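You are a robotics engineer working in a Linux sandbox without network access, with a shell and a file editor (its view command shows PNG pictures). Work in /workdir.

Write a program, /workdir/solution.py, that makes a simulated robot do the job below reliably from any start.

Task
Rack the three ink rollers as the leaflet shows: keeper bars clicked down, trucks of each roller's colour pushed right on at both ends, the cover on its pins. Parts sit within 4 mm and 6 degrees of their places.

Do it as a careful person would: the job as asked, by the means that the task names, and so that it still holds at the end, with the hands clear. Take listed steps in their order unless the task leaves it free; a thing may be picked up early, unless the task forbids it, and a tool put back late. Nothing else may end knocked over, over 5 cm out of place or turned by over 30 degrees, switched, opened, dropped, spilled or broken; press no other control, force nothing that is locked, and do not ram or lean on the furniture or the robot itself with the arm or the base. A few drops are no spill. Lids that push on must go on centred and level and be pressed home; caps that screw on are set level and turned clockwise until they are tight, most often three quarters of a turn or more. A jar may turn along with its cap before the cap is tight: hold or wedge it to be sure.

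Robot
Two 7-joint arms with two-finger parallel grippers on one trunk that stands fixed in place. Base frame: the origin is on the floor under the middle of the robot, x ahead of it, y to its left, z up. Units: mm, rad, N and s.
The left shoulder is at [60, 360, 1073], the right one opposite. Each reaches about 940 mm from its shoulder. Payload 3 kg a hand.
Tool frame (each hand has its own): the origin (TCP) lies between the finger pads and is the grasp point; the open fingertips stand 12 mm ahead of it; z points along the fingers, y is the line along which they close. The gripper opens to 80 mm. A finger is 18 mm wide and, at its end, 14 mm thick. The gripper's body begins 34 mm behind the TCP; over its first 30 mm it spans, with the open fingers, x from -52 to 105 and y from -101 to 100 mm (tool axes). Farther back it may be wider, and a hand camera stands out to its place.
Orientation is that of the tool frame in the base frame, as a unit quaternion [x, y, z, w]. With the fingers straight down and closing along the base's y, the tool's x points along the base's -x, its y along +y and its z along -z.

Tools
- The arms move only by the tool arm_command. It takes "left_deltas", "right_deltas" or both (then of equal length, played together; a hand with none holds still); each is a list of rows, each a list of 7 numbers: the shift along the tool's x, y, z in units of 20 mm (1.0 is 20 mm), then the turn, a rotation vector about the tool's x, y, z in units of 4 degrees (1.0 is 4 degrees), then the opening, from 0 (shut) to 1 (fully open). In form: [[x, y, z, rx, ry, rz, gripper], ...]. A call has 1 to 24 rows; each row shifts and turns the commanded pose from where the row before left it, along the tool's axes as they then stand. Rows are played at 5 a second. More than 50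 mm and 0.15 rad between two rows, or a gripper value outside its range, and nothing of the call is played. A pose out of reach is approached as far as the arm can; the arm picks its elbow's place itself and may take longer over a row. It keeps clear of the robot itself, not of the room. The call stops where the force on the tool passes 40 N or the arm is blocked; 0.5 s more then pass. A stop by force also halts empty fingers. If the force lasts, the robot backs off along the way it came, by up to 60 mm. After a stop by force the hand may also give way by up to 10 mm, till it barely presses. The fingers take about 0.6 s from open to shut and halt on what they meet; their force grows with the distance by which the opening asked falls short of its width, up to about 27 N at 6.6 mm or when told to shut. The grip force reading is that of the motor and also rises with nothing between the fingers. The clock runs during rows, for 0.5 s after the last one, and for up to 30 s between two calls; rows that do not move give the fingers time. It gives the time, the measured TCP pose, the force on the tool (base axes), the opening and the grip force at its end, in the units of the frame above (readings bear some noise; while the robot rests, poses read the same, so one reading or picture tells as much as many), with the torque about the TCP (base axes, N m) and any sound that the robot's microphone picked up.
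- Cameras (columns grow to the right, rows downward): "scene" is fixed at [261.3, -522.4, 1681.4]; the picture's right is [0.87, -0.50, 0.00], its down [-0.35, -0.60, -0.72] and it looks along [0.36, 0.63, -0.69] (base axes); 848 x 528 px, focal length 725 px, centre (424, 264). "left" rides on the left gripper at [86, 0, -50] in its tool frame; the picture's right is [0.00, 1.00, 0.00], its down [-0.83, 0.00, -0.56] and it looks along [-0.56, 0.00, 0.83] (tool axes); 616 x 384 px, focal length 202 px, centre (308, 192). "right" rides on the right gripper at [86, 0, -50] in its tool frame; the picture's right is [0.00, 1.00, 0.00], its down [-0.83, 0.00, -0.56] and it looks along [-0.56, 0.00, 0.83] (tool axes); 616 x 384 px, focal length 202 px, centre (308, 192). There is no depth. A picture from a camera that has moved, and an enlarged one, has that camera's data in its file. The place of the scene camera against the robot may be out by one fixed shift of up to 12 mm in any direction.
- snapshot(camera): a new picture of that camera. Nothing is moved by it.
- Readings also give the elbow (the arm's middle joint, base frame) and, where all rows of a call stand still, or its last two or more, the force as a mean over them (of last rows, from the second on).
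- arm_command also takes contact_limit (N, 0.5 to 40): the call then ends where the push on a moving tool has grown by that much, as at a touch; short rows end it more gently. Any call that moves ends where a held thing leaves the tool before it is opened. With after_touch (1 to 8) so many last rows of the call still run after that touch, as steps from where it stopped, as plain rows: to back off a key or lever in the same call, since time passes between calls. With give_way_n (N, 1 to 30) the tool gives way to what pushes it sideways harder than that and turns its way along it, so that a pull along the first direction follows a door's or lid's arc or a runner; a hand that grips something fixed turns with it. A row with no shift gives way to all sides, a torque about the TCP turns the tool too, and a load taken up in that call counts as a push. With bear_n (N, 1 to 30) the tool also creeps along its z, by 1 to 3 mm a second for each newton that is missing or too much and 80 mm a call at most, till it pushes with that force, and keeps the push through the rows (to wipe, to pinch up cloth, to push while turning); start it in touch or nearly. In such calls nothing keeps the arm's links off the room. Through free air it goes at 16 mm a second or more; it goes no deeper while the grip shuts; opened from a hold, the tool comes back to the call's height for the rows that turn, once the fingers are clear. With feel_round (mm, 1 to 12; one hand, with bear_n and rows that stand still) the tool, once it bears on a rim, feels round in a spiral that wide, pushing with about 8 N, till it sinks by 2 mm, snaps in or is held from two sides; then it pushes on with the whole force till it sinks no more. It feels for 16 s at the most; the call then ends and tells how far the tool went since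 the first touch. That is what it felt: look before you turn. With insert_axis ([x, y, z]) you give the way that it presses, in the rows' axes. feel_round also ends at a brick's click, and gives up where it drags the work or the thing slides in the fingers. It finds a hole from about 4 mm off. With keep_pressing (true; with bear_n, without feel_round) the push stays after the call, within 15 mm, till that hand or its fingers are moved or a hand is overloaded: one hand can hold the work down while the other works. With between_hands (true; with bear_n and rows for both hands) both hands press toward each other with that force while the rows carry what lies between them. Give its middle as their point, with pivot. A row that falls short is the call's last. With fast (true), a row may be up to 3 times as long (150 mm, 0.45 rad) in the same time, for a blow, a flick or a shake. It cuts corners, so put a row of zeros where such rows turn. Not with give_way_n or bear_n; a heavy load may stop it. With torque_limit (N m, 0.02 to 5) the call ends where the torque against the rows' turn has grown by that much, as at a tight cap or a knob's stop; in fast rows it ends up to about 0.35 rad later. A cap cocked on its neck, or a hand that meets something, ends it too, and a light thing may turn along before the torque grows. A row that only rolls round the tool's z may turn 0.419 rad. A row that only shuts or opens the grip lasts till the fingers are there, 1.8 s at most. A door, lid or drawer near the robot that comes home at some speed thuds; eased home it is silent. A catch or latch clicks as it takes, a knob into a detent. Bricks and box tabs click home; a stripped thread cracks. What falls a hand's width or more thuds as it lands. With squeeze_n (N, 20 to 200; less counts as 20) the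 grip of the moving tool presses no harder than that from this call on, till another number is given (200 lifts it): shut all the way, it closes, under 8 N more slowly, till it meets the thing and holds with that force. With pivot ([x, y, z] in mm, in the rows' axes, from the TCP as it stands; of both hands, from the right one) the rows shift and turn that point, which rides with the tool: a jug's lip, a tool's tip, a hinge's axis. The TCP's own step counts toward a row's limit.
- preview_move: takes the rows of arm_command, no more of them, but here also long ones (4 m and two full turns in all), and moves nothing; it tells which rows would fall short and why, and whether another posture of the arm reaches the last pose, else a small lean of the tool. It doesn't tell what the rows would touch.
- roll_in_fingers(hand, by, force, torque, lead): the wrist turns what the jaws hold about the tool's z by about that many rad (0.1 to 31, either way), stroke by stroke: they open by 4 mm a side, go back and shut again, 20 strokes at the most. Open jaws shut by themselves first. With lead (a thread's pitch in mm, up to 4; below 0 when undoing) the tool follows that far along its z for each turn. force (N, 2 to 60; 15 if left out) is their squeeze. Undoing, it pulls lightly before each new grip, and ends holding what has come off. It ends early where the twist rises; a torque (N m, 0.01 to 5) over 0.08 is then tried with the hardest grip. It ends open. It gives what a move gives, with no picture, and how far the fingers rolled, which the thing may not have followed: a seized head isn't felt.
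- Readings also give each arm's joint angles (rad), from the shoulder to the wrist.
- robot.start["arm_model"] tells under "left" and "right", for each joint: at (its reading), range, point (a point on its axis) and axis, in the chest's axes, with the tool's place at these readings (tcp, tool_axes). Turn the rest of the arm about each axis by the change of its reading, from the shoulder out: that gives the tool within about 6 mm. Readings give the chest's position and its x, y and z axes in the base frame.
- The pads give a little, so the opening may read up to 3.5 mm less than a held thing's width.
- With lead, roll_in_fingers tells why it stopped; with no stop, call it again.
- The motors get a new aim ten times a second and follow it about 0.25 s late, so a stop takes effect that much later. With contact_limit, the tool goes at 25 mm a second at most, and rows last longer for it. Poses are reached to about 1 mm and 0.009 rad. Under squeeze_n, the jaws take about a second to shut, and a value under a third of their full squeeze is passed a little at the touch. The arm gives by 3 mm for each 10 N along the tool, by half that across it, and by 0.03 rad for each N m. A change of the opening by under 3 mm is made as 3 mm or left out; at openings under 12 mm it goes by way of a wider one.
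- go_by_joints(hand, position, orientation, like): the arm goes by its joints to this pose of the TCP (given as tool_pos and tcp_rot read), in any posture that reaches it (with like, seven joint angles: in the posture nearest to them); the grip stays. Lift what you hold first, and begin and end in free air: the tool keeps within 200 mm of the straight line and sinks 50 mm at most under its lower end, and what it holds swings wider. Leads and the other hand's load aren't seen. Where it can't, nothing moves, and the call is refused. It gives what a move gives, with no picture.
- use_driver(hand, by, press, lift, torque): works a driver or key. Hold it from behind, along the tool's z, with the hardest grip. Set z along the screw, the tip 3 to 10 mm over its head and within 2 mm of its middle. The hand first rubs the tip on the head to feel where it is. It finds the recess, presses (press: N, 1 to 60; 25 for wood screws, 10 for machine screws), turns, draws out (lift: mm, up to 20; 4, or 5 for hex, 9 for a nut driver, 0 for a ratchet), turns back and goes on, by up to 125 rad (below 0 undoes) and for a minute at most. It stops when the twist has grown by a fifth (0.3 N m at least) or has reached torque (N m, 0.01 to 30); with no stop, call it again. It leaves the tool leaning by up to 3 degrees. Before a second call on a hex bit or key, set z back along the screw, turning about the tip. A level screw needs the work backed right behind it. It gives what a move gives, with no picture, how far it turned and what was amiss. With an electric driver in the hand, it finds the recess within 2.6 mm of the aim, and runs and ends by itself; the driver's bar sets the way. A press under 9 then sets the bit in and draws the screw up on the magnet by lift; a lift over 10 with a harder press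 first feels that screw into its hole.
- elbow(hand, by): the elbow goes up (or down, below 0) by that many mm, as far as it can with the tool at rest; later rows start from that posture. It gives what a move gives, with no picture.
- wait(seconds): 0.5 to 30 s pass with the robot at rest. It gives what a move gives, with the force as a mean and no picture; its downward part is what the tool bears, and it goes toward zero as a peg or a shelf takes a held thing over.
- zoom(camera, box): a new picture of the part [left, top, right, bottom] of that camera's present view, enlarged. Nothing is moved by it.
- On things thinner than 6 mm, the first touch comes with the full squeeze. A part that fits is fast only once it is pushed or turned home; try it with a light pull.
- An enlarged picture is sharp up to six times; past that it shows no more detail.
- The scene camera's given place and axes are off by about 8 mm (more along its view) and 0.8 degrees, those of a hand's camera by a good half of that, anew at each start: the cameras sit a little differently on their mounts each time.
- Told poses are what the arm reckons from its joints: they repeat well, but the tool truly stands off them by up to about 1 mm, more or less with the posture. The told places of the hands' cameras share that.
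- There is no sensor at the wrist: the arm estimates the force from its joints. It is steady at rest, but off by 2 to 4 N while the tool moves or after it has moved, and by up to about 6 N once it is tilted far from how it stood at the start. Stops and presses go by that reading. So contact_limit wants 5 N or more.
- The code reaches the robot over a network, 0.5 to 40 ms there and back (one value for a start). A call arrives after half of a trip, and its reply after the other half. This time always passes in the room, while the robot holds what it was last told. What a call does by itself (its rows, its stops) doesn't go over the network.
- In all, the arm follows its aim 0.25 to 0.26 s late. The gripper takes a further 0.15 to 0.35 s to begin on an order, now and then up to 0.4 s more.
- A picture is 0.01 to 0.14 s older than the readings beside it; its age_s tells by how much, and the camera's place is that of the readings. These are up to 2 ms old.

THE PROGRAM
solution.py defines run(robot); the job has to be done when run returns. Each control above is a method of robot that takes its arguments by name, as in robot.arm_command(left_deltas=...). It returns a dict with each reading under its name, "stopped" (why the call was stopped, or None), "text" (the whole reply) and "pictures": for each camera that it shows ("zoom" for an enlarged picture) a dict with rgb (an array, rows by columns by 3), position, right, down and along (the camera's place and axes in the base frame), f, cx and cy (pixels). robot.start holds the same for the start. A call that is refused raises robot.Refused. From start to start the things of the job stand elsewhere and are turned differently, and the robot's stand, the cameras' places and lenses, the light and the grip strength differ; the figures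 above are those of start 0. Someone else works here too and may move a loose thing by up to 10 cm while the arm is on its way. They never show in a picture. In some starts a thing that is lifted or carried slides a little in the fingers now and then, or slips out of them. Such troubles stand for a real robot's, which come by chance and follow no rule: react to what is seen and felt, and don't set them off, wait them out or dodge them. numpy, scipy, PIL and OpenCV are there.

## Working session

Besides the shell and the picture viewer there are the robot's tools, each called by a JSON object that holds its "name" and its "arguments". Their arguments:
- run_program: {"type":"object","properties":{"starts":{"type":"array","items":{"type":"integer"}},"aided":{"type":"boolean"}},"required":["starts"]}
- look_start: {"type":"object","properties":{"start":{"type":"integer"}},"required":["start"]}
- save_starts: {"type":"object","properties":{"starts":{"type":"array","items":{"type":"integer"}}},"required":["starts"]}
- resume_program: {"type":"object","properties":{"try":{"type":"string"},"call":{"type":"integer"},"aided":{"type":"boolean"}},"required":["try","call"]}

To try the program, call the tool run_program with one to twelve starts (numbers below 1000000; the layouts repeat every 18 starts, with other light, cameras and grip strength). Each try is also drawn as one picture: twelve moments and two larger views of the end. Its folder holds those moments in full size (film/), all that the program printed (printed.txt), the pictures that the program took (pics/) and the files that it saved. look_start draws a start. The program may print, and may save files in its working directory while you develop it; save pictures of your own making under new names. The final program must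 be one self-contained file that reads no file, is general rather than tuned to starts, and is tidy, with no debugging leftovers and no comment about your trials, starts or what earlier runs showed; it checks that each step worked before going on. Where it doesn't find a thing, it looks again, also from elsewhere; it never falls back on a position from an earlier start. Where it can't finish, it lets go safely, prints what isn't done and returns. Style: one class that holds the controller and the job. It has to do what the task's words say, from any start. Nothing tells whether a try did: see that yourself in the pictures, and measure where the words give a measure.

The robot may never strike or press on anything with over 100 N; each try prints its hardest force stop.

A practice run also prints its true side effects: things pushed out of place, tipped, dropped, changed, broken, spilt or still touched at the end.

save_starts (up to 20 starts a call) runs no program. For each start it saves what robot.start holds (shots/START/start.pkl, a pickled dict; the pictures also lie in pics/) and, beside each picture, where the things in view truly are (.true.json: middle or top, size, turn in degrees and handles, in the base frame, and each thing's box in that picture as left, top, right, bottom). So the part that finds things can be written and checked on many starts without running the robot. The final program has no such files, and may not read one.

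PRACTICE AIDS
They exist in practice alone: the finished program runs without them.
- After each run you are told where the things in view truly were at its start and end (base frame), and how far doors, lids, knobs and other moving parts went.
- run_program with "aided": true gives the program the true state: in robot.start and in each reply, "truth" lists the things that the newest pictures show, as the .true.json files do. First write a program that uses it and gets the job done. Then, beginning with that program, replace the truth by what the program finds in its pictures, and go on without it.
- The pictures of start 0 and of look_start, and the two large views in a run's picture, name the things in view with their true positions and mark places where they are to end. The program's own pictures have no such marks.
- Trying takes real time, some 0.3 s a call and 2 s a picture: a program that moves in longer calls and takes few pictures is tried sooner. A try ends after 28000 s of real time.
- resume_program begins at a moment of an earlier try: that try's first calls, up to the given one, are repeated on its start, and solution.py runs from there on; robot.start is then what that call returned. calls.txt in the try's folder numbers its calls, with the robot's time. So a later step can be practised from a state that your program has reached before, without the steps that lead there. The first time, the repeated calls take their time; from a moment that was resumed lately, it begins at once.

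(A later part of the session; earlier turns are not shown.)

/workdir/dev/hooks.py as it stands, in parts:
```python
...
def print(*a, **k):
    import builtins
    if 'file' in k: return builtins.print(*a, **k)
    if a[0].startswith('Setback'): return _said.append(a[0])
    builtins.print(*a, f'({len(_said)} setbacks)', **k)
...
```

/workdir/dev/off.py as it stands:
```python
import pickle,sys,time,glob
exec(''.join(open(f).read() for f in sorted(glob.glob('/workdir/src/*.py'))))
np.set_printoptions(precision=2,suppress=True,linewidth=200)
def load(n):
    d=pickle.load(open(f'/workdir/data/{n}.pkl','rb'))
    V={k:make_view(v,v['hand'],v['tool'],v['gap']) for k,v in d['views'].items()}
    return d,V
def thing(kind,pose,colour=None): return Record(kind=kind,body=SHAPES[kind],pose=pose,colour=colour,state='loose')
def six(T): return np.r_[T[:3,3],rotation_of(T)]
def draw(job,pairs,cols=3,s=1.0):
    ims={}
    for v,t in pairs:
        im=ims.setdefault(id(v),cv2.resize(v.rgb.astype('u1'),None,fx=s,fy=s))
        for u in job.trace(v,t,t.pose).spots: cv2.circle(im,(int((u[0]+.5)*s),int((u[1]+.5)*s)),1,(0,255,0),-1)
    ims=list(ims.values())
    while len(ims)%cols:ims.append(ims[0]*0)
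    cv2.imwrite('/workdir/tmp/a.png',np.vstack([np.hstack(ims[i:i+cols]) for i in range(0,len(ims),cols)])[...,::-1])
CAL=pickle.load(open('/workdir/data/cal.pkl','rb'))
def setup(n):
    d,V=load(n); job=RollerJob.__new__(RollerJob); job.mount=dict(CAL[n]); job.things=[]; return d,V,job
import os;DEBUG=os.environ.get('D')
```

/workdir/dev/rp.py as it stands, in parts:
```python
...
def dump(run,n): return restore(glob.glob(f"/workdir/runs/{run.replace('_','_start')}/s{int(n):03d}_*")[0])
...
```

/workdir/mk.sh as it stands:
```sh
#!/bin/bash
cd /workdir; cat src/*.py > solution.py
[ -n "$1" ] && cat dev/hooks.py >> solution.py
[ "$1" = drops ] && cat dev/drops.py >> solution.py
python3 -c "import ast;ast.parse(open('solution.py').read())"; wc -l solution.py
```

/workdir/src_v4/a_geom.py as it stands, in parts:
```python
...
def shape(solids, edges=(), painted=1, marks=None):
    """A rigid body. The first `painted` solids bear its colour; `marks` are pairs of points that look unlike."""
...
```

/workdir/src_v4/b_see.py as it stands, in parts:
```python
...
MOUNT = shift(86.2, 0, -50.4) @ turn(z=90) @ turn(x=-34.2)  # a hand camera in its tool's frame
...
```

{"name": "run_program", "arguments": {"starts": [300,301,302,303,304,305]}}

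```text
start 300: the program ran to its end; ended at 644 s after 435 calls; force stops 1, the hardest at 40 N; side effects: none; picture: runs/039_start300/film.png
truly, at the start (base frame, mm): black ink roller middle [647.0, 434.0, 773.0], turned 0.0 degrees; black roller truck middle [721.0, -65.0, 766.0], turned -90.0 degrees; black roller truck middle [774.0, -115.0, 766.0], turned -90.0 degrees; red ink roller middle [647.0, 374.0, 773.0], turned 0.0 degrees; red roller truck middle [721.0, -115.0, 766.0], turned -90.0 degrees; red roller truck middle [774.0, -165.0, 766.0], turned -90.0 degrees; blue ink roller middle [647.0, 494.0, 773.0], turned 0.0 degrees; blue roller truck middle [721.0, -165.0, 766.0], turned -90.0 degrees; blue roller truck middle [759.0, -10.0, 766.0], turned 60.0 degrees; dust cover middle [592.0, -120.0, 774.0], turned -90.0 degrees; keeper bar middle [732.0, 160.0, 762.0], turned 0.0 degrees; keeper bar middle [777.0, 160.0, 762.0], turned 0.0 degrees; roller rack middle [602.0, 160.0, 789.0], turned -90.0 degrees; roller board middle [647.0, 160.0, 757.0], turned -90.0 degrees; roller leaflet middle [924.0, 174.0, 873.0], turned -89.0 degrees
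truly, at the end (base frame, mm): black ink roller middle [546.0, 161.0, 808.0], turned -90.0 degrees; black roller truck middle [546.0, 257.0, 807.0], turned -90.0 degrees; black roller truck middle [547.0, 62.0, 807.0], turned -90.0 degrees; red ink roller middle [602.0, 161.0, 808.0], turned -90.0 degrees; red roller truck middle [602.0, 257.0, 807.0], turned -90.0 degrees; red roller truck middle [603.0, 62.0, 807.0], turned -90.0 degrees; blue ink roller middle [658.0, 161.0, 808.0], turned -90.0 degrees; blue roller truck middle [659.0, 62.0, 807.0], turned -90.0 degrees; blue roller truck middle [658.0, 257.0, 807.0], turned -90.0 degrees; dust cover middle [602.0, 160.0, 844.0], turned -90.0 degrees; keeper bar middle [602.0, 243.0, 829.0], turned 90.0 degrees; keeper bar middle [602.0, 76.0, 829.0], turned -90.0 degrees; roller rack middle [602.0, 160.0, 789.0], turned -90.0 degrees
The rollers are racked and covered.

start 301: the program ran to its end; ended at 970 s after 590 calls; force stops 0; side effects: none; picture: runs/039_start301/film.png
truly, at the start (base frame, mm): black ink roller middle [647.0, 434.0, 773.0], turned 0.0 degrees; black roller truck middle [747.0, -33.0, 766.0], turned 91.0 degrees; black roller truck middle [775.0, -74.0, 767.0], turned -31.0 degrees; red ink roller middle [647.0, 374.0, 773.0], turned 0.0 degrees; red roller truck middle [723.0, -115.0, 766.0], turned -90.0 degrees; red roller truck middle [776.0, -165.0, 766.0], turned -90.0 degrees; blue ink roller middle [647.0, 494.0, 773.0], turned 0.0 degrees; blue roller truck middle [723.0, -165.0, 766.0], turned -90.0 degrees; blue roller truck middle [792.0, -14.0, 766.0], turned -170.0 degrees; dust cover middle [592.0, -120.0, 774.0], turned -90.0 degrees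; keeper bar middle [732.0, 160.0, 762.0], turned 0.0 degrees; keeper bar middle [764.0, 194.0, 759.0], turned 171.0 degrees; roller rack middle [602.0, 160.0, 789.0], turned -90.0 degrees; roller board middle [647.0, 160.0, 757.0], turned -90.0 degrees; roller leaflet middle [927.0, 160.0, 873.0], turned -90.0 degrees
truly, at the end (base frame, mm): black ink roller middle [547.0, 159.0, 808.0], turned -90.0 degrees; black roller truck middle [547.0, 257.0, 807.0], turned 90.0 degrees; black roller truck middle [547.0, 62.0, 807.0], turned 90.0 degrees; red ink roller middle [603.0, 160.0, 808.0], turned -90.0 degrees; red roller truck middle [602.0, 258.0, 807.0], turned -90.0 degrees; red roller truck middle [603.0, 62.0, 807.0], turned -90.0 degrees; blue ink roller middle [659.0, 160.0, 808.0], turned -90.0 degrees; blue roller truck middle [659.0, 63.0, 807.0], turned -90.0 degrees; blue roller truck middle [659.0, 258.0, 807.0], turned 90.0 degrees; dust cover middle [603.0, 160.0, 844.0], turned -90.0 degrees; keeper bar middle [603.0, 243.0, 829.0], turned 90.0 degrees; keeper bar middle [603.0, 76.0, 829.0], turned -90.0 degrees; roller rack middle [603.0, 160.0, 789.0], turned -90.0 degrees
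Setback: the rack isn't where it was.
Setback: the truck slipped out of the fingers.
Setback: the rack isn't where it was.
Setback: the rack isn't where it was.
The rollers are racked and covered.

start 302: the program ran to its end; ended at 685 s after 455 calls; force stops 1, the hardest at 40 N; side effects: none; picture: runs/039_start302/film.png
truly, at the start (base frame, mm): black ink roller middle [647.0, 434.0, 773.0], turned 0.0 degrees; black roller truck middle [724.0, -34.0, 766.0], turned 124.0 degrees; black roller truck middle [774.0, -115.0, 766.0], turned -90.0 degrees; red ink roller middle [647.0, 374.0, 773.0], turned 0.0 degrees; red roller truck middle [721.0, -115.0, 766.0], turned -90.0 degrees; red roller truck middle [774.0, -165.0, 766.0], turned -90.0 degrees; blue ink roller middle [647.0, 494.0, 773.0], turned 0.0 degrees; blue roller truck middle [721.0, -165.0, 766.0], turned -90.0 degrees; blue roller truck middle [751.0, 41.0, 766.0], turned -171.0 degrees; dust cover middle [592.0, -120.0, 774.0], turned -90.0 degrees; keeper bar middle [732.0, 160.0, 762.0], turned 0.0 degrees; keeper bar middle [777.0, 160.0, 762.0], turned 0.0 degrees; roller rack middle [602.0, 160.0, 789.0], turned -90.0 degrees; roller board middle [647.0, 160.0, 757.0], turned -90.0 degrees
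truly, at the end (base frame, mm): black ink roller middle [546.0, 160.0, 808.0], turned -90.0 degrees; black roller truck middle [546.0, 258.0, 807.0], turned -90.0 degrees; black roller truck middle [546.0, 62.0, 807.0], turned -90.0 degrees; red ink roller middle [602.0, 161.0, 808.0], turned -90.0 degrees; red roller truck middle [603.0, 257.0, 807.0], turned -90.0 degrees; red roller truck middle [602.0, 62.0, 807.0], turned -90.0 degrees; blue ink roller middle [658.0, 161.0, 808.0], turned -90.0 degrees; blue roller truck middle [658.0, 62.0, 807.0], turned -90.0 degrees; blue roller truck middle [658.0, 257.0, 807.0], turned 90.0 degrees; dust cover middle [602.0, 160.0, 844.0], turned -90.0 degrees; keeper bar middle [602.0, 243.0, 829.0], turned 90.0 degrees; keeper bar middle [602.0, 76.0, 829.0], turned -90.0 degrees; roller rack middle [602.0, 160.0, 789.0], turned -90.0 degrees
The rollers are racked and covered.

start 303: the program ran to its end; ended at 634 s after 431 calls; force stops 1, the hardest at 40 N; side effects: none; picture: runs/039_start303/film.png
truly, at the start (base frame, mm): black ink roller middle [647.0, 434.0, 773.0], turned 0.0 degrees; black roller truck middle [732.0, 8.0, 766.0], turned 104.0 degrees; black roller truck middle [774.0, -115.0, 766.0], turned -90.0 degrees; red ink roller middle [647.0, 374.0, 773.0], turned 0.0 degrees; red roller truck middle [721.0, -115.0, 766.0], turned -90.0 degrees; red roller truck middle [774.0, -165.0, 766.0], turned -90.0 degrees; blue ink roller middle [647.0, 494.0, 773.0], turned 0.0 degrees; blue roller truck middle [721.0, -165.0, 766.0], turned -90.0 degrees; blue roller truck middle [777.0, 14.0, 766.0], turned 16.0 degrees; dust cover middle [592.0, -120.0, 774.0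], turned -90.0 degrees; keeper bar middle [732.0, 160.0, 762.0], turned 0.0 degrees; keeper bar middle [777.0, 160.0, 762.0], turned 0.0 degrees; roller rack middle [602.0, 160.0, 789.0], turned -90.0 degrees; roller board middle [647.0, 160.0, 757.0], turned -90.0 degrees; roller leaflet middle [925.0, 144.0, 873.0], turned -89.0 degrees
truly, at the end (base frame, mm): black ink roller middle [546.0, 162.0, 808.0], turned -90.0 degrees; black roller truck middle [546.0, 258.0, 807.0], turned 90.0 degrees; black roller truck middle [547.0, 62.0, 807.0], turned -90.0 degrees; red ink roller middle [602.0, 160.0, 808.0], turned -90.0 degrees; red roller truck middle [602.0, 258.0, 807.0], turned -90.0 degrees; red roller truck middle [602.0, 63.0, 807.0], turned -90.0 degrees; blue ink roller middle [658.0, 160.0, 808.0], turned -90.0 degrees; blue roller truck middle [658.0, 63.0, 807.0], turned -90.0 degrees; blue roller truck middle [658.0, 258.0, 807.0], turned -90.0 degrees; dust cover middle [602.0, 161.0, 844.0], turned -90.0 degrees; keeper bar middle [602.0, 77.0, 829.0], turned 90.0 degrees; keeper bar middle [602.0, 244.0, 829.0], turned -90.0 degrees; roller rack middle [602.0, 160.0, 789.0], turned -90.0 degrees
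The rollers are racked and covered.

start 304: the program ran to its end; ended at 770 s after 502 calls; force stops 0; side effects: none; picture: runs/039_start304/film.png
truly, at the start (base frame, mm): black ink roller middle [697.0, 484.0, 773.0], turned 0.0 degrees; black roller truck middle [744.0, 56.0, 766.0], turned 67.0 degrees; black roller truck middle [824.0, -65.0, 766.0], turned -90.0 degrees; red ink roller middle [697.0, 424.0, 773.0], turned 0.0 degrees; red roller truck middle [771.0, -65.0, 766.0], turned -90.0 degrees; red roller truck middle [824.0, -115.0, 766.0], turned -90.0 degrees; blue ink roller middle [697.0, 544.0, 773.0], turned 0.0 degrees; blue roller truck middle [771.0, -115.0, 766.0], turned -90.0 degrees; blue roller truck middle [797.0, 21.0, 766.0], turned -179.0 degrees; dust cover middle [642.0, -70.0, 774.0], turned -90.0 degrees; keeper bar middle [785.0, 223.0, 759.0], turned 4.0 degrees; keeper bar middle [827.0, 210.0, 762.0], turned 0.0 degrees
truly, at the end (base frame, mm): black ink roller middle [597.0, 211.0, 808.0], turned -90.0 degrees; black roller truck middle [597.0, 308.0, 807.0], turned -90.0 degrees; black roller truck middle [597.0, 112.0, 807.0], turned -90.0 degrees; red ink roller middle [652.0, 211.0, 808.0], turned -90.0 degrees; red roller truck middle [652.0, 307.0, 807.0], turned -90.0 degrees; red roller truck middle [653.0, 112.0, 807.0], turned -90.0 degrees; blue ink roller middle [709.0, 210.0, 808.0], turned -90.0 degrees; blue roller truck middle [708.0, 112.0, 807.0], turned -90.0 degrees; blue roller truck middle [709.0, 308.0, 807.0], turned 90.0 degrees; dust cover middle [652.0, 210.0, 844.0], turned -90.0 degrees; keeper bar middle [652.0, 293.0, 829.0], turned -90.0 degrees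; keeper bar middle [653.0, 126.0, 829.0], turned -90.0 degrees; roller rack middle [653.0, 210.0, 789.0], turned -90.0 degrees
Setback: the fingers met something on the way to the bar.
Setback: the bar isn't where it was.
Setback: the roller slipped out of the fingers.
The rollers are racked and covered.

start 305: the program ran to its end; ended at 872 s after 540 calls; force stops 0; side effects: none; picture: runs/039_start305/film.png
truly, at the start (base frame, mm): black ink roller middle [647.0, 434.0, 773.0], turned 0.0 degrees; black roller truck middle [732.0, -27.0, 766.0], turned 120.0 degrees; black roller truck middle [776.0, -115.0, 766.0], turned -90.0 degrees; red ink roller middle [647.0, 374.0, 773.0], turned 0.0 degrees; red roller truck middle [723.0, -115.0, 766.0], turned -90.0 degrees; red roller truck middle [776.0, -165.0, 766.0], turned -90.0 degrees; blue ink roller middle [647.0, 494.0, 773.0], turned 0.0 degrees; blue roller truck middle [723.0, -165.0, 766.0], turned -90.0 degrees; blue roller truck middle [751.0, 28.0, 766.0], turned 147.0 degrees; dust cover middle [592.0, -120.0, 774.0], turned -90.0 degrees; keeper bar middle [719.0, 181.0, 759.0], turned 74.0 degrees; keeper bar middle [771.0, 228.0, 759.0], turned 79.0 degrees; roller rack middle [602.0, 160.0, 789.0], turned -90.0 degrees; roller board middle [647.0, 160.0, 757.0], turned -90.0 degrees
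truly, at the end (base frame, mm): black ink roller middle [547.0, 160.0, 808.0], turned -90.0 degrees; black roller truck middle [547.0, 258.0, 807.0], turned -90.0 degrees; black roller truck middle [547.0, 62.0, 807.0], turned -90.0 degrees; red ink roller middle [603.0, 162.0, 808.0], turned -90.0 degrees; red roller truck middle [603.0, 258.0, 807.0], turned -90.0 degrees; red roller truck middle [603.0, 63.0, 807.0], turned -90.0 degrees; blue ink roller middle [659.0, 162.0, 808.0], turned -90.0 degrees; blue roller truck middle [659.0, 63.0, 807.0], turned -90.0 degrees; blue roller truck middle [659.0, 258.0, 807.0], turned -90.0 degrees; dust cover middle [603.0, 160.0, 844.0], turned -90.0 degrees; keeper bar middle [603.0, 77.0, 829.0], turned -90.0 degrees; keeper bar middle [603.0, 244.0, 829.0], turned 90.0 degrees; roller rack middle [603.0, 160.0, 789.0], turned -90.0 degrees
Setback: the fingers didn't get hold of the bar.
Setback: the bar isn't where it was.
The rollers are racked and covered.
```

View /workdir/runs/039_start301/film.png

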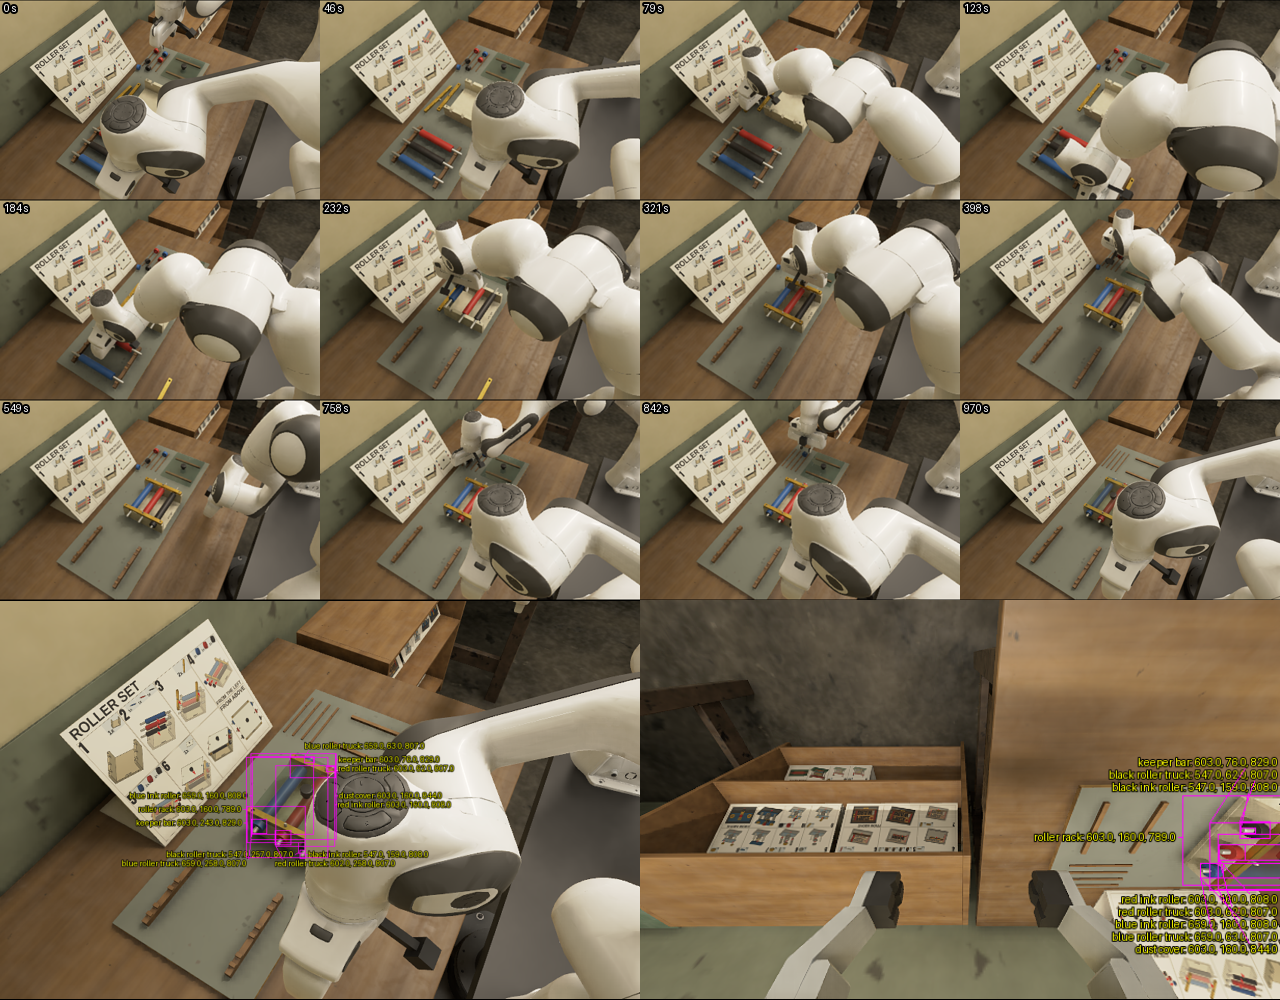

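```bash
cd /workdir && ls runs/039_start301 && ls runs/039_start301/pics | wc -l && grep -n "zoom" runs/039_start301/calls.txt | head -80 | cut -c1-140; cat dev/hooks.py
```

```text
calls.txt
film
film.png
pics
printed.txt
solution.py
192
3:3 6.3 s zoom
5:5 9.2 s zoom
6:6 9.2 s zoom
8:8 13.4 s zoom
9:9 13.4 s zoom
11:11 16.8 s zoom
14:14 24.2 s zoom
17:17 30.9 s zoom
18:18 31.0 s zoom
20:20 35.1 s zoom
21:21 35.2 s zoom
22:22 35.6 s zoom
24:24 39.2 s zoom
27:27 49.0 s zoom
29:29 54.7 s zoom
31:31 68.0 s zoom
50:50 103.3 s zoom
65:65 136.7 s zoom
75:75 152.2 s zoom
76:76 152.2 s zoom
88:88 168.4 s zoom
91:91 174.3 s zoom
102:102 190.4 s zoom
103:103 190.5 s zoom
117:117 208.8 s zoom
120:120 215.1 s zoom
131:131 231.7 s zoom
132:132 231.7 s zoom
146:146 249.6 s zoom
149:149 256.0 s zoom
160:160 273.1 s zoom
161:161 273.2 s zoom
175:175 291.7 s zoom
178:178 297.7 s zoom
188:188 313.4 s zoom
189:189 313.5 s zoom
205:205 333.3 s zoom
208:208 338.3 s zoom
218:218 354.4 s zoom
219:219 354.5 s zoom
228:228 366.7 s zoom
237:237 378.1 s zoom
241:241 384.5 s zoom
255:255 404.1 s zoom
256:256 404.1 s zoom
265:265 429.7 s zoom
267:267 439.3 s zoom
281:281 462.6 s zoom
283:283 469.5 s zoom
300:300 501.6 s zoom
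321:321 545.6 s zoom
332:332 562.1 s zoom
333:333 562.2 s zoom
342:342 588.1 s zoom
344:344 597.4 s zoom
355:355 614.1 s zoom
356:356 614.2 s zoom
365:365 640.0 s zoom
367:367 649.4 s zoom
375:375 663.5 s zoom
376:376 663.5 s zoom
387:387 678.0 s zoom
395:395 691.9 s zoom
398:398 698.3 s zoom
407:407 713.4 s zoom
408:408 713.4 s zoom
418:418 727.0 s zoom
427:427 738.3 s zoom
431:431 748.4 s zoom
443:443 766.0 s zoom
444:444 766.1 s zoom
453:453 779.1 s zoom
458:458 787.4 s zoom
461:461 792.2 s zoom
469:469 804.2 s zoom
470:470 804.2 s zoom
484:484 821.3 s zoom
493:493 833.1 s zoom
496:496 837.4 s zoom
506:506 850.4 s zoom


# ======== dev hooks
import time as _t
np.set_printoptions(precision=1, suppress=True, linewidth=200)
_J = RollerJob
_LOG = open("log.txt", "w")
def _p(self, *a):
    print(f"[{self.reading.get('time_s', 0):.0f}s cpu{_t.process_time():.0f}]", *a, file=_LOG, flush=True)
def _six(T): return np.r_[T[:3, 3], rotation_of(T)]
_N = [0]
def _draw(self, view, things, tag):
    im = view.rgb.astype('u1').copy()
    for t in things:
        for u in self.trace(view, t, t.pose).spots: cv2.circle(im, (int(u[0] + .5), int(u[1] + .5)), 1, (0, 255, 0), -1)
    _N[0] += 1
    cv2.putText(im, f"{_N[0]} {tag}", (4, 16), 0, .55, (255, 255, 0), 2)
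    cv2.imwrite(f"o{_N[0]:03d}_{tag}.jpg", im[..., ::-1])
    import zlib
    open(f"s{_N[0]:03d}_{tag}.pkl", 'wb').write(zlib.compress(self.dump, 1))
    return _N[0]
def _truth(self, t):
    tr = getattr(self, 'truth', None) or []
    c = carry(t.pose, [0, 0, {'cover': 14, 'bar': 10.5, 'rack': 37.5}.get(t.kind, 0)])
    cand = [c - x['centre'] for x in tr if x['name'].endswith(t.kind) and (t.kind in ('bar', 'cover', 'rack') or t.colour in x['name'])]
    return f"err{min(cand, key=norm)}" if cand else ""
def _wrap(name, after=None, before=None):
    f = getattr(_J, name)
    def g(self, *a, **k):
        if before: before(self, *a)
        try: r = f(self, *a, **k)
        except RuntimeError as e:
            if not getattr(e, 'shown', 0):
                e.shown = 1; _p(self, 'RAISE', name, e)
                if name in ('measure_held', 'measure_rack'): _draw(self, self.last, [self.held or self.rack, self.rack], 'fail')
            raise
        if after: after(self, r, *a)
        return r
    setattr(_J, name, g)
def _look(self, r, *a):
    self.last = r
    import pickle
    v = Record(**{k: x for k, x in vars(r).items() if k not in ('rgb', 'tones')}, png=cv2.imencode('.png', r.rgb.astype('u1'))[1])
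    self.dump = pickle.dumps((v, {k: x for k, x in vars(self).items() if k not in ('robot', 'reading', 'last', 'dump')}))
_wrap('look', _look)
def _bf(self, r, *a): self.share = r[1]
_wrap('best_fit', _bf)
_init = _J.__init__
def _init2(self, robot):
    job = self
    class R:
        start = robot.start; Refused = robot.Refused
        def __getattr__(s, n):
            def call(**k):
                try: r = getattr(robot, n)(**k)
                except robot.Refused as e: _p(job, 'RAISE refused', n, e); raise
                if r.get('truth'): job.truth = r['truth']
                if r.get('stopped') or r.get('heard'): _p(job, '   !', r.get('stopped'), r.get('heard'))
                if n == 'go_by_joints': _p(job, '   unwound', np.array(r[k['hand'] + '_joint angles']))
                if n == 'preview_move' and 'every row is' not in r['text']: _p(job, '   preview', r['text'][:300])
                return r
            return call
    _init(self, R())
_J.__init__ = _init2
_wrap('find_rack', lambda s, r: _p(s, 'rack', _six(s.rack.pose), _truth(s, s.rack)))
_wrap('calibrate', lambda s, r, h: _p(s, 'cal', h, _six(inv(MOUNT) @ s.mount[h]), _six(s.rack.pose), _truth(s, s.rack)))
_wrap('read_leaflet', lambda s, r: _p(s, 'leaflet', r, s.share))
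def _rf(s, r, v):
    n = _draw(s, v, [t for t in s.things if t.state == 'loose'], 'see')
    _p(s, 'see', n, *[f"{t.colour} {t.kind} {carry(inv(s.rack.pose), t.pose[:3, 3])} {_truth(s, t)};" for t in r])
_wrap('refresh', _rf)
def _ch(s, r, *a):
    tl = [p @ r.grasp.pose for p in (r.start, r.goal)]
    _p(s, 'plan', r.part.colour, r.part.kind, r.hand, 'final' if r.final else 'stage', f"cost {r.cost:.1f} g{[g is r.grasp for g in GRASPS[r.part.kind]].index(True)}",
       *[f"{t[:3, 3]} yaw {s.heading(r.hand, t)[0]:.0f} tilt {angle(-UP, t[:3, 2]):.0f}" for t in tl])
_wrap('choose', _ch)
_wrap('pinch', lambda s, r, h, *a: _p(s, 'pinched', s.gap(h)))
_wrap('measure_held', lambda s, r: _p(s, 'held', _draw(s, s.last, [s.held], 'held'), f"{s.share:.2f}", _six(s.held.grip @ s.held.grasp.pose), _truth(s, s.held)))
_wrap('measure_rack', lambda s, r, h, *a: _p(s, 'rack', _draw(s, s.last, [s.rack], 'rack'), f"{s.share:.2f} moved {r:.1f}", _truth(s, s.rack)))
_wrap('drive_home', lambda s, r, t: _p(s, 'drive', t.name, r, (s.held.pose - s.rack.pose @ t.seat)[:3, 3], s.reading[s.held.hand + '_force']))
_wrap('offset_from_seat', lambda s, r, t: _p(s, 'offset', _draw(s, s.last, [t.thing], 'seat'), f"{s.share:.2f}", None if r is None else _six(r), _truth(s, t.thing)))
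_wrap('put_down', lambda s, r, g: _p(s, 'put down'))
_wrap('travel', lambda s, r, h, p: abs(s.reading[h + '_joint angles'][2]) > .8 and _p(s, '   joints', h, np.array(s.reading[h + '_joint angles'])))
_wrap('lose', before=lambda s, t: _p(s, 'lose', t.colour, t.kind, t.pose[:3, 3]))
for _n in ('advance', 'move_out', 'get_ready', 'recover', 'press_on', 'survey'): _wrap(_n)
_wrap('run', lambda s, r: print(f"time {s.reading['time_s']:.0f} cpu {_t.process_time():.0f}"))
_said = []
def print(*a, **k):
    import builtins
    if 'file' in k: return builtins.print(*a, **k)
    if a[0].startswith('Setback'): return _said.append(a[0])
    builtins.print(*a, f'({len(_said)} setbacks)', **k)
_wrap('shove', before=lambda s, p: _p(s, 'SHOVE', p.hand, 'top' if p.on_top else 'behind', carry(inv(s.rack.pose), p.tool[:3, 3]), f"tilt {angle(-UP, p.tool[:3, 2]):.0f}", p.stroke))
_run0 = run
def run(robot):
    for h in HANDS:
        if h not in robot.start.setdefault('pictures', {}): robot.start['pictures'][h] = robot.snapshot(camera=h)['pictures'][h]
    _run0(robot)
```

```bash
cd /workdir && ls runs/039_start301/pics | sed -n 75,120p | tr '\n' ' '; cat dev/mo.py; cat dev/rp.py; cat dev/ev.sh
```

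```text
219_zoom.json 219_zoom.png 220_zoom.json 220_zoom.png 237_zoom.json 237_zoom.png 241_zoom.json 241_zoom.png 251_zoom.json 251_zoom.png 252_zoom.json 252_zoom.png 262_zoom.json 262_zoom.png 272_zoom.json 272_zoom.png 276_zoom.json 276_zoom.png 291_zoom.json 291_zoom.png 292_zoom.json 292_zoom.png 302_zoom.json 302_zoom.png 304_zoom.json 304_zoom.png 319_zoom.json 319_zoom.png 322_zoom.json 322_zoom.png 340_zoom.json 340_zoom.png 362_zoom.json 362_zoom.png 374_zoom.json 374_zoom.png 375_zoom.json 375_zoom.png 385_zoom.json 385_zoom.png 387_zoom.json 387_zoom.png 399_zoom.json 399_zoom.png 400_zoom.json 400_zoom.png import sys,glob,cv2,numpy as np
ims=[]
for a in sys.argv[1:]:
    if '_' in a: d=sorted(glob.glob('/workdir/runs/'+a.replace('_','_start')))[-1]
    else: ims.append(cv2.imread(glob.glob(f'{d}/o{int(a):03d}_*')[0]))
ims=[cv2.resize(np.pad(i[:384,:616],((0,max(0,384-i.shape[0])),(0,max(0,616-i.shape[1])),(0,0))),None,fx=.8,fy=.8,interpolation=cv2.INTER_AREA) for i in ims]
c=min(3,len(ims))
while len(ims)%c: ims.append(ims[0]*0)
cv2.imwrite('/workdir/tmp/a.png',np.vstack([np.hstack(ims[i:i+c]) for i in range(0,len(ims),c)]))
exec(open('/workdir/dev/off.py').read())
import zlib
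def restore(f):
    v,st=pickle.loads(zlib.decompress(open(f,'rb').read()))
    job=RollerJob.__new__(RollerJob); vars(job).update(st)
    v.rgb=cv2.imdecode(v.png,1).astype(np.float32); v.tones=cv2.GaussianBlur(16*np.sqrt(v.rgb+4),(0,0),.8)
    v.fingers=Record(body=hand_shape(v.gap),pose=v.tool)
    for t in job.things: t.body=SHAPES[t.kind]
    job.robot=Record(Refused=KeyError); vars(job).setdefault("graze",GRAZE); [vars(t).setdefault('tries',1) for t in job.tasks]; return job,v
def dump(run,n): return restore(glob.glob(f"/workdir/runs/{run.replace('_','_start')}/s{int(n):03d}_*")[0])
def terr(job,t,pose=None):
    c=carry(t.pose if pose is None else pose,[0,0,{'cover':14,'bar':10.5,'rack':37}.get(t.kind,0)])
    cand=[c-x['centre'] for x in job.truth if x['name'].endswith(t.kind) and (t.kind in('bar','cover','rack') or t.colour in x['name'])]
    return min(cand,key=norm) if cand else np.full(3,99.)
COL={"grey":(128,128,128),"wood":(120,70,30),"green":(0,160,0),"pale":(255,255,200),"black":(0,0,0),"red":(255,0,0),"blue":(0,0,255),"brass":(255,200,0)}
def pm(v,grey):
    p=paint_map(v,grey); o=np.zeros(p.shape+(3,),'u1')
    for k,c in COL.items(): o[p==k]=c
    return o
def tile(ims,c=3,s=.8):
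    ims=[cv2.resize(np.pad(i[:384,:616],((0,max(0,384-i.shape[0])),(0,max(0,616-i.shape[1])),(0,0))),None,fx=s,fy=s,interpolation=cv2.INTER_AREA) for i in ims]
    while len(ims)%c: ims.append(ims[0]*0)
    cv2.imwrite('/workdir/tmp/a.png',np.vstack([np.hstack(ims[i:i+c]) for i in range(0,len(ims),c)])[...,::-1])
def marks(job,v,t,pose=None,s=1):
    pose=t.pose if pose is None else pose
    tr=job.trace(v,t,pose); o,c=edge_profiles(v,tr.spots,tr.normals,5); f,pk=nearest_edges(o,c,np.full(len(c),1.5))
    sc=norm(tr.by_camera[:,:3],axis=1).mean(); ok=(contrast_along([tr],f)<pk/2)&(np.abs(f)<np.clip(sc/4,1,2))
    im=cv2.resize(v.rgb.astype('u1'),None,fx=s,fy=s)
    for u,k in zip(tr.spots,ok): cv2.circle(im,(int((u[0]+.5)*s),int((u[1]+.5)*s)),1,(0,255,0) if k else (255,0,255),-1)
    return im
def label(im,txt): cv2.putText(im,txt,(4,16),0,.55,(255,255,0),2); return im
def explain(job,part,top=8):
    out=[]
    rests=job.rests([part]); print(len(rests),'rests')
    for gi,g in enumerate(GRASPS[part.kind]):
        for h in HANDS:
            best=None
            for p in twins(part.kind,part.pose):
                st=job.strain(h,p@g.pose)
                if st==np.inf: continue
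                r=[(job.room(h,p,g,[t],part),t.colour+' '+t.kind) for t in job.things]+[(job.room(h,p,g,[]),'floor')]
                r=min(r[::-1],key=lambda x:x[0])
                if best is None or r[0]>best[0]: best=(*r,st,angle(-UP,(p@g.pose)[:3,2]),job.heading(h,p@g.pose)[0])
            if best: out.append((*best,gi,h,job.easiest(h,g,rests,np.inf,without(job.things,part))[0]))
    for o in sorted(out,key=lambda o:-o[0])[:top]: print('room %.1f %s strain %.1f tilt %.0f yaw %.0f g%d %s goal %.1f'%o)
#!/bin/bash
# events of runs
for d in "$@"; do echo "== $d"; grep -E "INJECT|RAISE|left the tool|passed its limit|blocked|\] see [0-9]+ [a-z]|preview" /workdir/runs/${d/_/_start}/log.txt | awk 'NR>3 || !/\] see /' | sed -E 's/ cpu[0-9]+//; s/stopped in row/row/; s/ \(the readings.*//; s/ +/ /g; s/\[ /[/g; s/\.[0-9]//g; s/RAISE/R/; s/slipped out of the fingers/slip/' | grep -v "R [a-z_]* the [a-z]* slip" | cut -c1-${W:-140}; done
```

```bash
cd /workdir && python3 - <<'E'
import cv2,numpy as np
ims=[]
for n in (291,292,302,375,400,385):
    i=cv2.imread(f'runs/039_start301/pics/{n}_zoom.png'); print(n,i.shape)
    i=np.pad(i[:384,:616],((0,max(0,384-i.shape[0])),(0,max(0,616-i.shape[1])),(0,0)))
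    cv2.putText(i,str(n),(4,20),0,.7,(0,255,255),2); ims.append(i)
cv2.imwrite('tmp/a.png',cv2.resize(np.vstack([np.hstack(ims[:3]),np.hstack(ims[3:])]),None,fx=.8,fy=.8,interpolation=cv2.INTER_AREA))
E
```

```text
291 (384, 616, 3)
292 (384, 616, 3)
302 (384, 616, 3)
375 (384, 616, 3)
400 (384, 616, 3)
385 (384, 616, 3)
```

View /workdir/tmp/a.png

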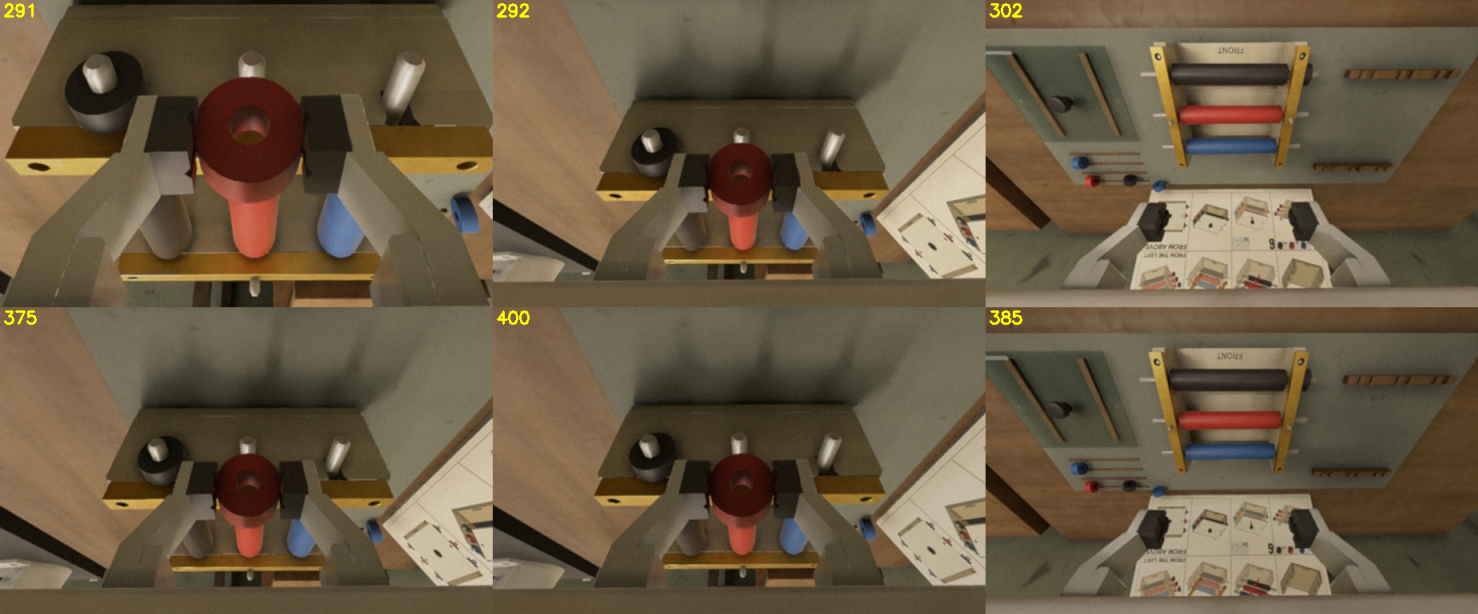

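```bash
cd /workdir && grep -h "\] rack [0-9]* 0\." runs/03[678]_start*/log.txt | awk '{print $5}' | sort -n | awk '{a[NR]=$1} END{print NR; for(p=0;p<=10;p++) printf "%s ", a[int(1+p*(NR-1)/100)]; print ""; print a[int(NR/2)]}'; grep -H "\] rack [0-9]* 0\.4" runs/03[678]_start*/log.txt | cut -c1-120 | head -40; grep -H "rack isn't" runs/0[23]*/log.txt | cut -c1-120 | tail -20; cat dev/off.py
```

```text
495
0.43 0.46 0.50 0.52 0.54 0.55 0.56 0.56 0.56 0.56 0.57 
0.68
runs/036_start200/log.txt:[444s cpu38] rack 43 0.48 moved 0.5 err[-0.5 -0.1  1.2]
runs/036_start201/log.txt:[441s cpu43] rack 33 0.44 moved 1.5 err[ 1.  -0.5  1.6]
runs/036_start205/log.txt:[432s cpu39] rack 34 0.45 moved 0.6 err[0.2 0.5 1.1]
runs/037_start208/log.txt:[517s cpu33] rack 49 0.45 moved 0.5 err[-0.9 -1.2  0.3]
runs/037_start210/log.txt:[340s cpu26] rack 32 0.43 moved 0.5 err[-0.2 -0.8  1. ]
runs/037_start213/log.txt:[324s cpu23] rack 31 0.49 moved 0.7 err[ 1.5 -0.   0.7]
runs/038_start138/log.txt:[380s cpu45] rack 37 0.46 moved 0.4 err[-0.4 -0.5  0.8]
runs/021_start61/log.txt:[28s cpu17] RAISE find_rack the rack isn't to be seen
runs/021_start61/log.txt:[57s cpu35] RAISE find_rack the rack isn't to be seen
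runs/022_start73/log.txt:[307s cpu55] RAISE measure_rack the rack isn't where it was
runs/022_start73/log.txt:[352s cpu62] RAISE measure_rack the rack isn't where it was
runs/022_start73/log.txt:[396s cpu69] RAISE measure_rack the rack isn't where it was
runs/022_start73/log.txt:[445s cpu75] RAISE measure_rack the rack isn't where it was
runs/030_start128/log.txt:[762s cpu69] RAISE measure_rack the rack isn't where it was
runs/030_start128/log.txt:[790s cpu71] RAISE measure_rack the rack isn't where it was
runs/030_start128/log.txt:[793s cpu73] RAISE measure_rack the rack isn't where it was
runs/030_start128/log.txt:[796s cpu75] RAISE measure_rack the rack isn't where it was
runs/030_start128/log.txt:[798s cpu76] RAISE measure_rack the rack isn't where it was
runs/030_start128/log.txt:[801s cpu78] RAISE measure_rack the rack isn't where it was
runs/030_start128/log.txt:[804s cpu80] RAISE measure_rack the rack isn't where it was
runs/030_start128/log.txt:[806s cpu82] RAISE measure_rack the rack isn't where it was
runs/030_start128/log.txt:[809s cpu84] RAISE measure_rack the rack isn't where it was
runs/030_start128/log.txt:[812s cpu85] RAISE measure_rack the rack isn't where it was
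runs/030_start128/log.txt:[815s cpu87] RAISE measure_rack the rack isn't where it was
runs/030_start128/log.txt:[817s cpu89] RAISE measure_rack the rack isn't where it was
runs/030_start128/log.txt:[820s cpu90] RAISE measure_rack the rack isn't where it was
runs/030_start128/log.txt:[822s cpu92] RAISE measure_rack the rack isn't where it was
import pickle,sys,time,glob
exec(''.join(open(f).read() for f in sorted(glob.glob('/workdir/src/*.py'))))
np.set_printoptions(precision=2,suppress=True,linewidth=200)
def load(n):
    d=pickle.load(open(f'/workdir/data/{n}.pkl','rb'))
    V={k:make_view(v,v['hand'],v['tool'],v['gap']) for k,v in d['views'].items()}
    return d,V
def thing(kind,pose,colour=None): return Record(kind=kind,body=SHAPES[kind],pose=pose,colour=colour,state='loose')
def six(T): return np.r_[T[:3,3],rotation_of(T)]
def draw(job,pairs,cols=3,s=1.0):
    ims={}
    for v,t in pairs:
        im=ims.setdefault(id(v),cv2.resize(v.rgb.astype('u1'),None,fx=s,fy=s))
        for u in job.trace(v,t,t.pose).spots: cv2.circle(im,(int((u[0]+.5)*s),int((u[1]+.5)*s)),1,(0,255,0),-1)
    ims=list(ims.values())
    while len(ims)%cols:ims.append(ims[0]*0)
    cv2.imwrite('/workdir/tmp/a.png',np.vstack([np.hstack(ims[i:i+cols]) for i in range(0,len(ims),cols)])[...,::-1])
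CAL=pickle.load(open('/workdir/data/cal.pkl','rb'))
def setup(n):
    d,V=load(n); job=RollerJob.__new__(RollerJob); job.mount=dict(CAL[n]); job.things=[]; return d,V,job
import os;DEBUG=os.environ.get('D')
```

```bash
cd /workdir && ./mk.sh dev
```

```text
1847 solution.py
```

{"name": "run_program", "arguments": {"starts": [301], "aided": true}}

```text
start 301: the program ran to its end; ended at 889 s after 565 calls; force stops 2, the hardest at 40 N; side effects: none; picture: runs/040_start301/film.png
truly, at the start (base frame, mm): black ink roller middle [647.0, 434.0, 773.0], turned 0.0 degrees; black roller truck middle [747.0, -33.0, 766.0], turned 91.0 degrees; black roller truck middle [775.0, -74.0, 767.0], turned -31.0 degrees; red ink roller middle [647.0, 374.0, 773.0], turned 0.0 degrees; red roller truck middle [723.0, -115.0, 766.0], turned -90.0 degrees; red roller truck middle [776.0, -165.0, 766.0], turned -90.0 degrees; blue ink roller middle [647.0, 494.0, 773.0], turned 0.0 degrees; blue roller truck middle [723.0, -165.0, 766.0], turned -90.0 degrees; blue roller truck middle [792.0, -14.0, 766.0], turned -170.0 degrees; dust cover middle [592.0, -120.0, 774.0], turned -90.0 degrees; keeper bar middle [732.0, 160.0, 762.0], turned 0.0 degrees; keeper bar middle [764.0, 194.0, 759.0], turned 171.0 degrees; roller rack middle [602.0, 160.0, 789.0], turned -90.0 degrees; roller board middle [647.0, 160.0, 757.0], turned -90.0 degrees; roller leaflet middle [927.0, 160.0, 873.0], turned -90.0 degrees
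truly, at the end (base frame, mm): black ink roller middle [547.0, 160.0, 808.0], turned -90.0 degrees; black roller truck middle [547.0, 257.0, 807.0], turned 90.0 degrees; black roller truck middle [546.0, 62.0, 807.0], turned 90.0 degrees; red ink roller middle [602.0, 161.0, 808.0], turned -90.0 degrees; red roller truck middle [603.0, 257.0, 807.0], turned 90.0 degrees; red roller truck middle [602.0, 62.0, 807.0], turned -90.0 degrees; blue ink roller middle [658.0, 161.0, 808.0], turned -90.0 degrees; blue roller truck middle [658.0, 62.0, 807.0], turned -90.0 degrees; blue roller truck middle [659.0, 257.0, 807.0], turned 90.0 degrees; dust cover middle [602.0, 160.0, 844.0], turned -90.0 degrees; keeper bar middle [602.0, 243.0, 829.0], turned 90.0 degrees; keeper bar middle [603.0, 76.0, 829.0], turned -90.0 degrees; roller rack middle [603.0, 160.0, 789.0], turned -90.0 degrees
The rollers are racked and covered. (3 setbacks)
time 889 cpu 91 (3 setbacks)
```

```bash
cd /workdir && dev/ev.sh 040_301; grep "\] rack" runs/040_start301/log.txt | cut -c1-100; ls runs/040_start301/ | grep -E "fail|rack" | grep pkl | tr '\n' ' '
```

```text
== 040_301
[228s] ! row 21 (left hand): the held thing left the tool; the commanded pose is now the measured one None
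[249s] see 16 blue roller [57 -1. 58] err[1. 0 1];
[305s] ! row 1 (left hand): the force on the tool passed its limit at 40 N
[442s] ! row 2 (left hand): the force on the tool passed its limit at 40 N
[446s] ! row 11 (left hand): the held thing left the tool; the commanded pose is now the measured one None
[454s] see 35 red truck [123 -59 6] err[-0. 0 -0];
[601s] ! row 4 (left hand): the held thing left the tool; the commanded pose is now the measured one None
[605s] see 44 blue truck [161 -150 13] err[-0 0 -0];
[6s cpu1] rack [604.8 157.1 748.1  -0.2   0.    0.1] err[ 2.8 -2.7 -3.4]
[152s cpu30] rack 8 0.70 moved 0.4 err[ 0.1  0.8 -0. ]
[193s cpu32] rack 12 0.80 moved 0.2 err[-0.1  0.8  0.1]
[276s cpu56] rack 19 0.74 moved 0.4 err[0.1 1.1 0.2]
[314s cpu57] rack 23 0.71 moved 0.6 err[-0.2  0.7 -0. ]
[359s cpu58] rack 27 0.71 moved 0.3 err[-0.   0.8 -0.3]
[402s cpu60] rack 31 0.59 moved 1.0 err[0.2 0.3 0.6]
[416s cpu60] rack 32 0.59 moved 0.4 err[0.3 0.6 0.8]
[554s cpu72] rack 40 0.60 moved 0.6 err[-0.2  0.4  0.8]
[569s cpu75] rack 41 0.55 moved 0.4 err[-0.6  0.6  0.9]
[625s cpu80] rack 47 0.67 moved 0.5 err[-0.7  0.5  1.4]
[641s cpu80] rack 48 0.55 moved 0.9 err[-1.1  0.6  0.6]
[678s cpu81] rack 52 0.57 moved 0.5 err[-1.1  0.1  0.7]
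[696s cpu82] rack 53 0.65 moved 0.4 err[-1.3 -0.2  0.4]
[723s cpu83] rack 57 0.60 moved 0.5 err[-0.9 -0.2  0.8]
[739s cpu83] rack 58 0.69 moved 0.6 err[-1.  -0.4  1.3]
[770s cpu84] rack 62 0.84 moved 0.3 err[-1.3 -0.4  1.4]
[784s cpu84] rack 63 0.69 moved 0.5 err[-1.  -0.8  1.3]
[806s cpu84] rack 65 0.56 moved 1.8 err[-0.2  0.3 -0. ]
[818s cpu85] rack 67 0.63 moved 0.5 err[-0.6  0.6 -0.1]
[831s cpu85] rack 69 0.64 moved 0.6 err[-0.8  0.5  0.5]
[861s cpu91] rack 73 0.56 moved 0.6 err[-0.6  1.   0.2]
s008_rack.pkl s012_rack.pkl s019_rack.pkl s023_rack.pkl s027_rack.pkl s031_rack.pkl s032_rack.pkl s040_rack.pkl s041_rack.pkl s047_rack.pkl s048_rack.pkl s052_rack.pkl s053_rack.pkl s057_rack.pkl s058_rack.pkl s062_rack.pkl s063_rack.pkl s065_rack.pkl s067_rack.pkl s069_rack.pkl s073_rack.pkl 
```

```bash
cd /workdir && export OMP_NUM_THREADS=1 && cat runs/039_start301/pics/292_zoom.json; cat > dev/t25.py <<'E'
exec(open('/workdir/dev/rp.py').read())
import json
job,v0=dump('040_301',40)
ims=[]
for n in (292,375,400):
    j=json.load(open(f'/workdir/runs/039_start301/pics/{n}_zoom.json'))
    cam=np.eye(4); cam[:3,0]=j['right']; cam[:3,1]=j['down']; cam[:3,2]=j['along']; cam[:3,3]=j['position']
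    pic=dict(j,rgb=cv2.imread(f'/workdir/runs/039_start301/pics/{n}_zoom.png')[...,::-1])
    print(six(inv(MOUNT)@job.mount['left']))
    break
E
python3 dev/t25.py; sed -n 254,257p runs/039_start301/calls.txt
```

```text
{"position": [602.5, 389.0, 886.9], "right": [1.0, 0.0026, -0.0018], "down": [0.0031, -0.7439, 0.6683], "along": [0.0004, -0.6683, -0.7439], "f": 295.4, "cx": 315.3, "cy": 103.7, "age_s": 0.106}[ 1.77  0.57 -6.11  0.08  0.28  0.3 ]
254 404.0 s arm_command
255 404.1 s zoom
256 404.1 s zoom
257 409.2 s arm_command
```

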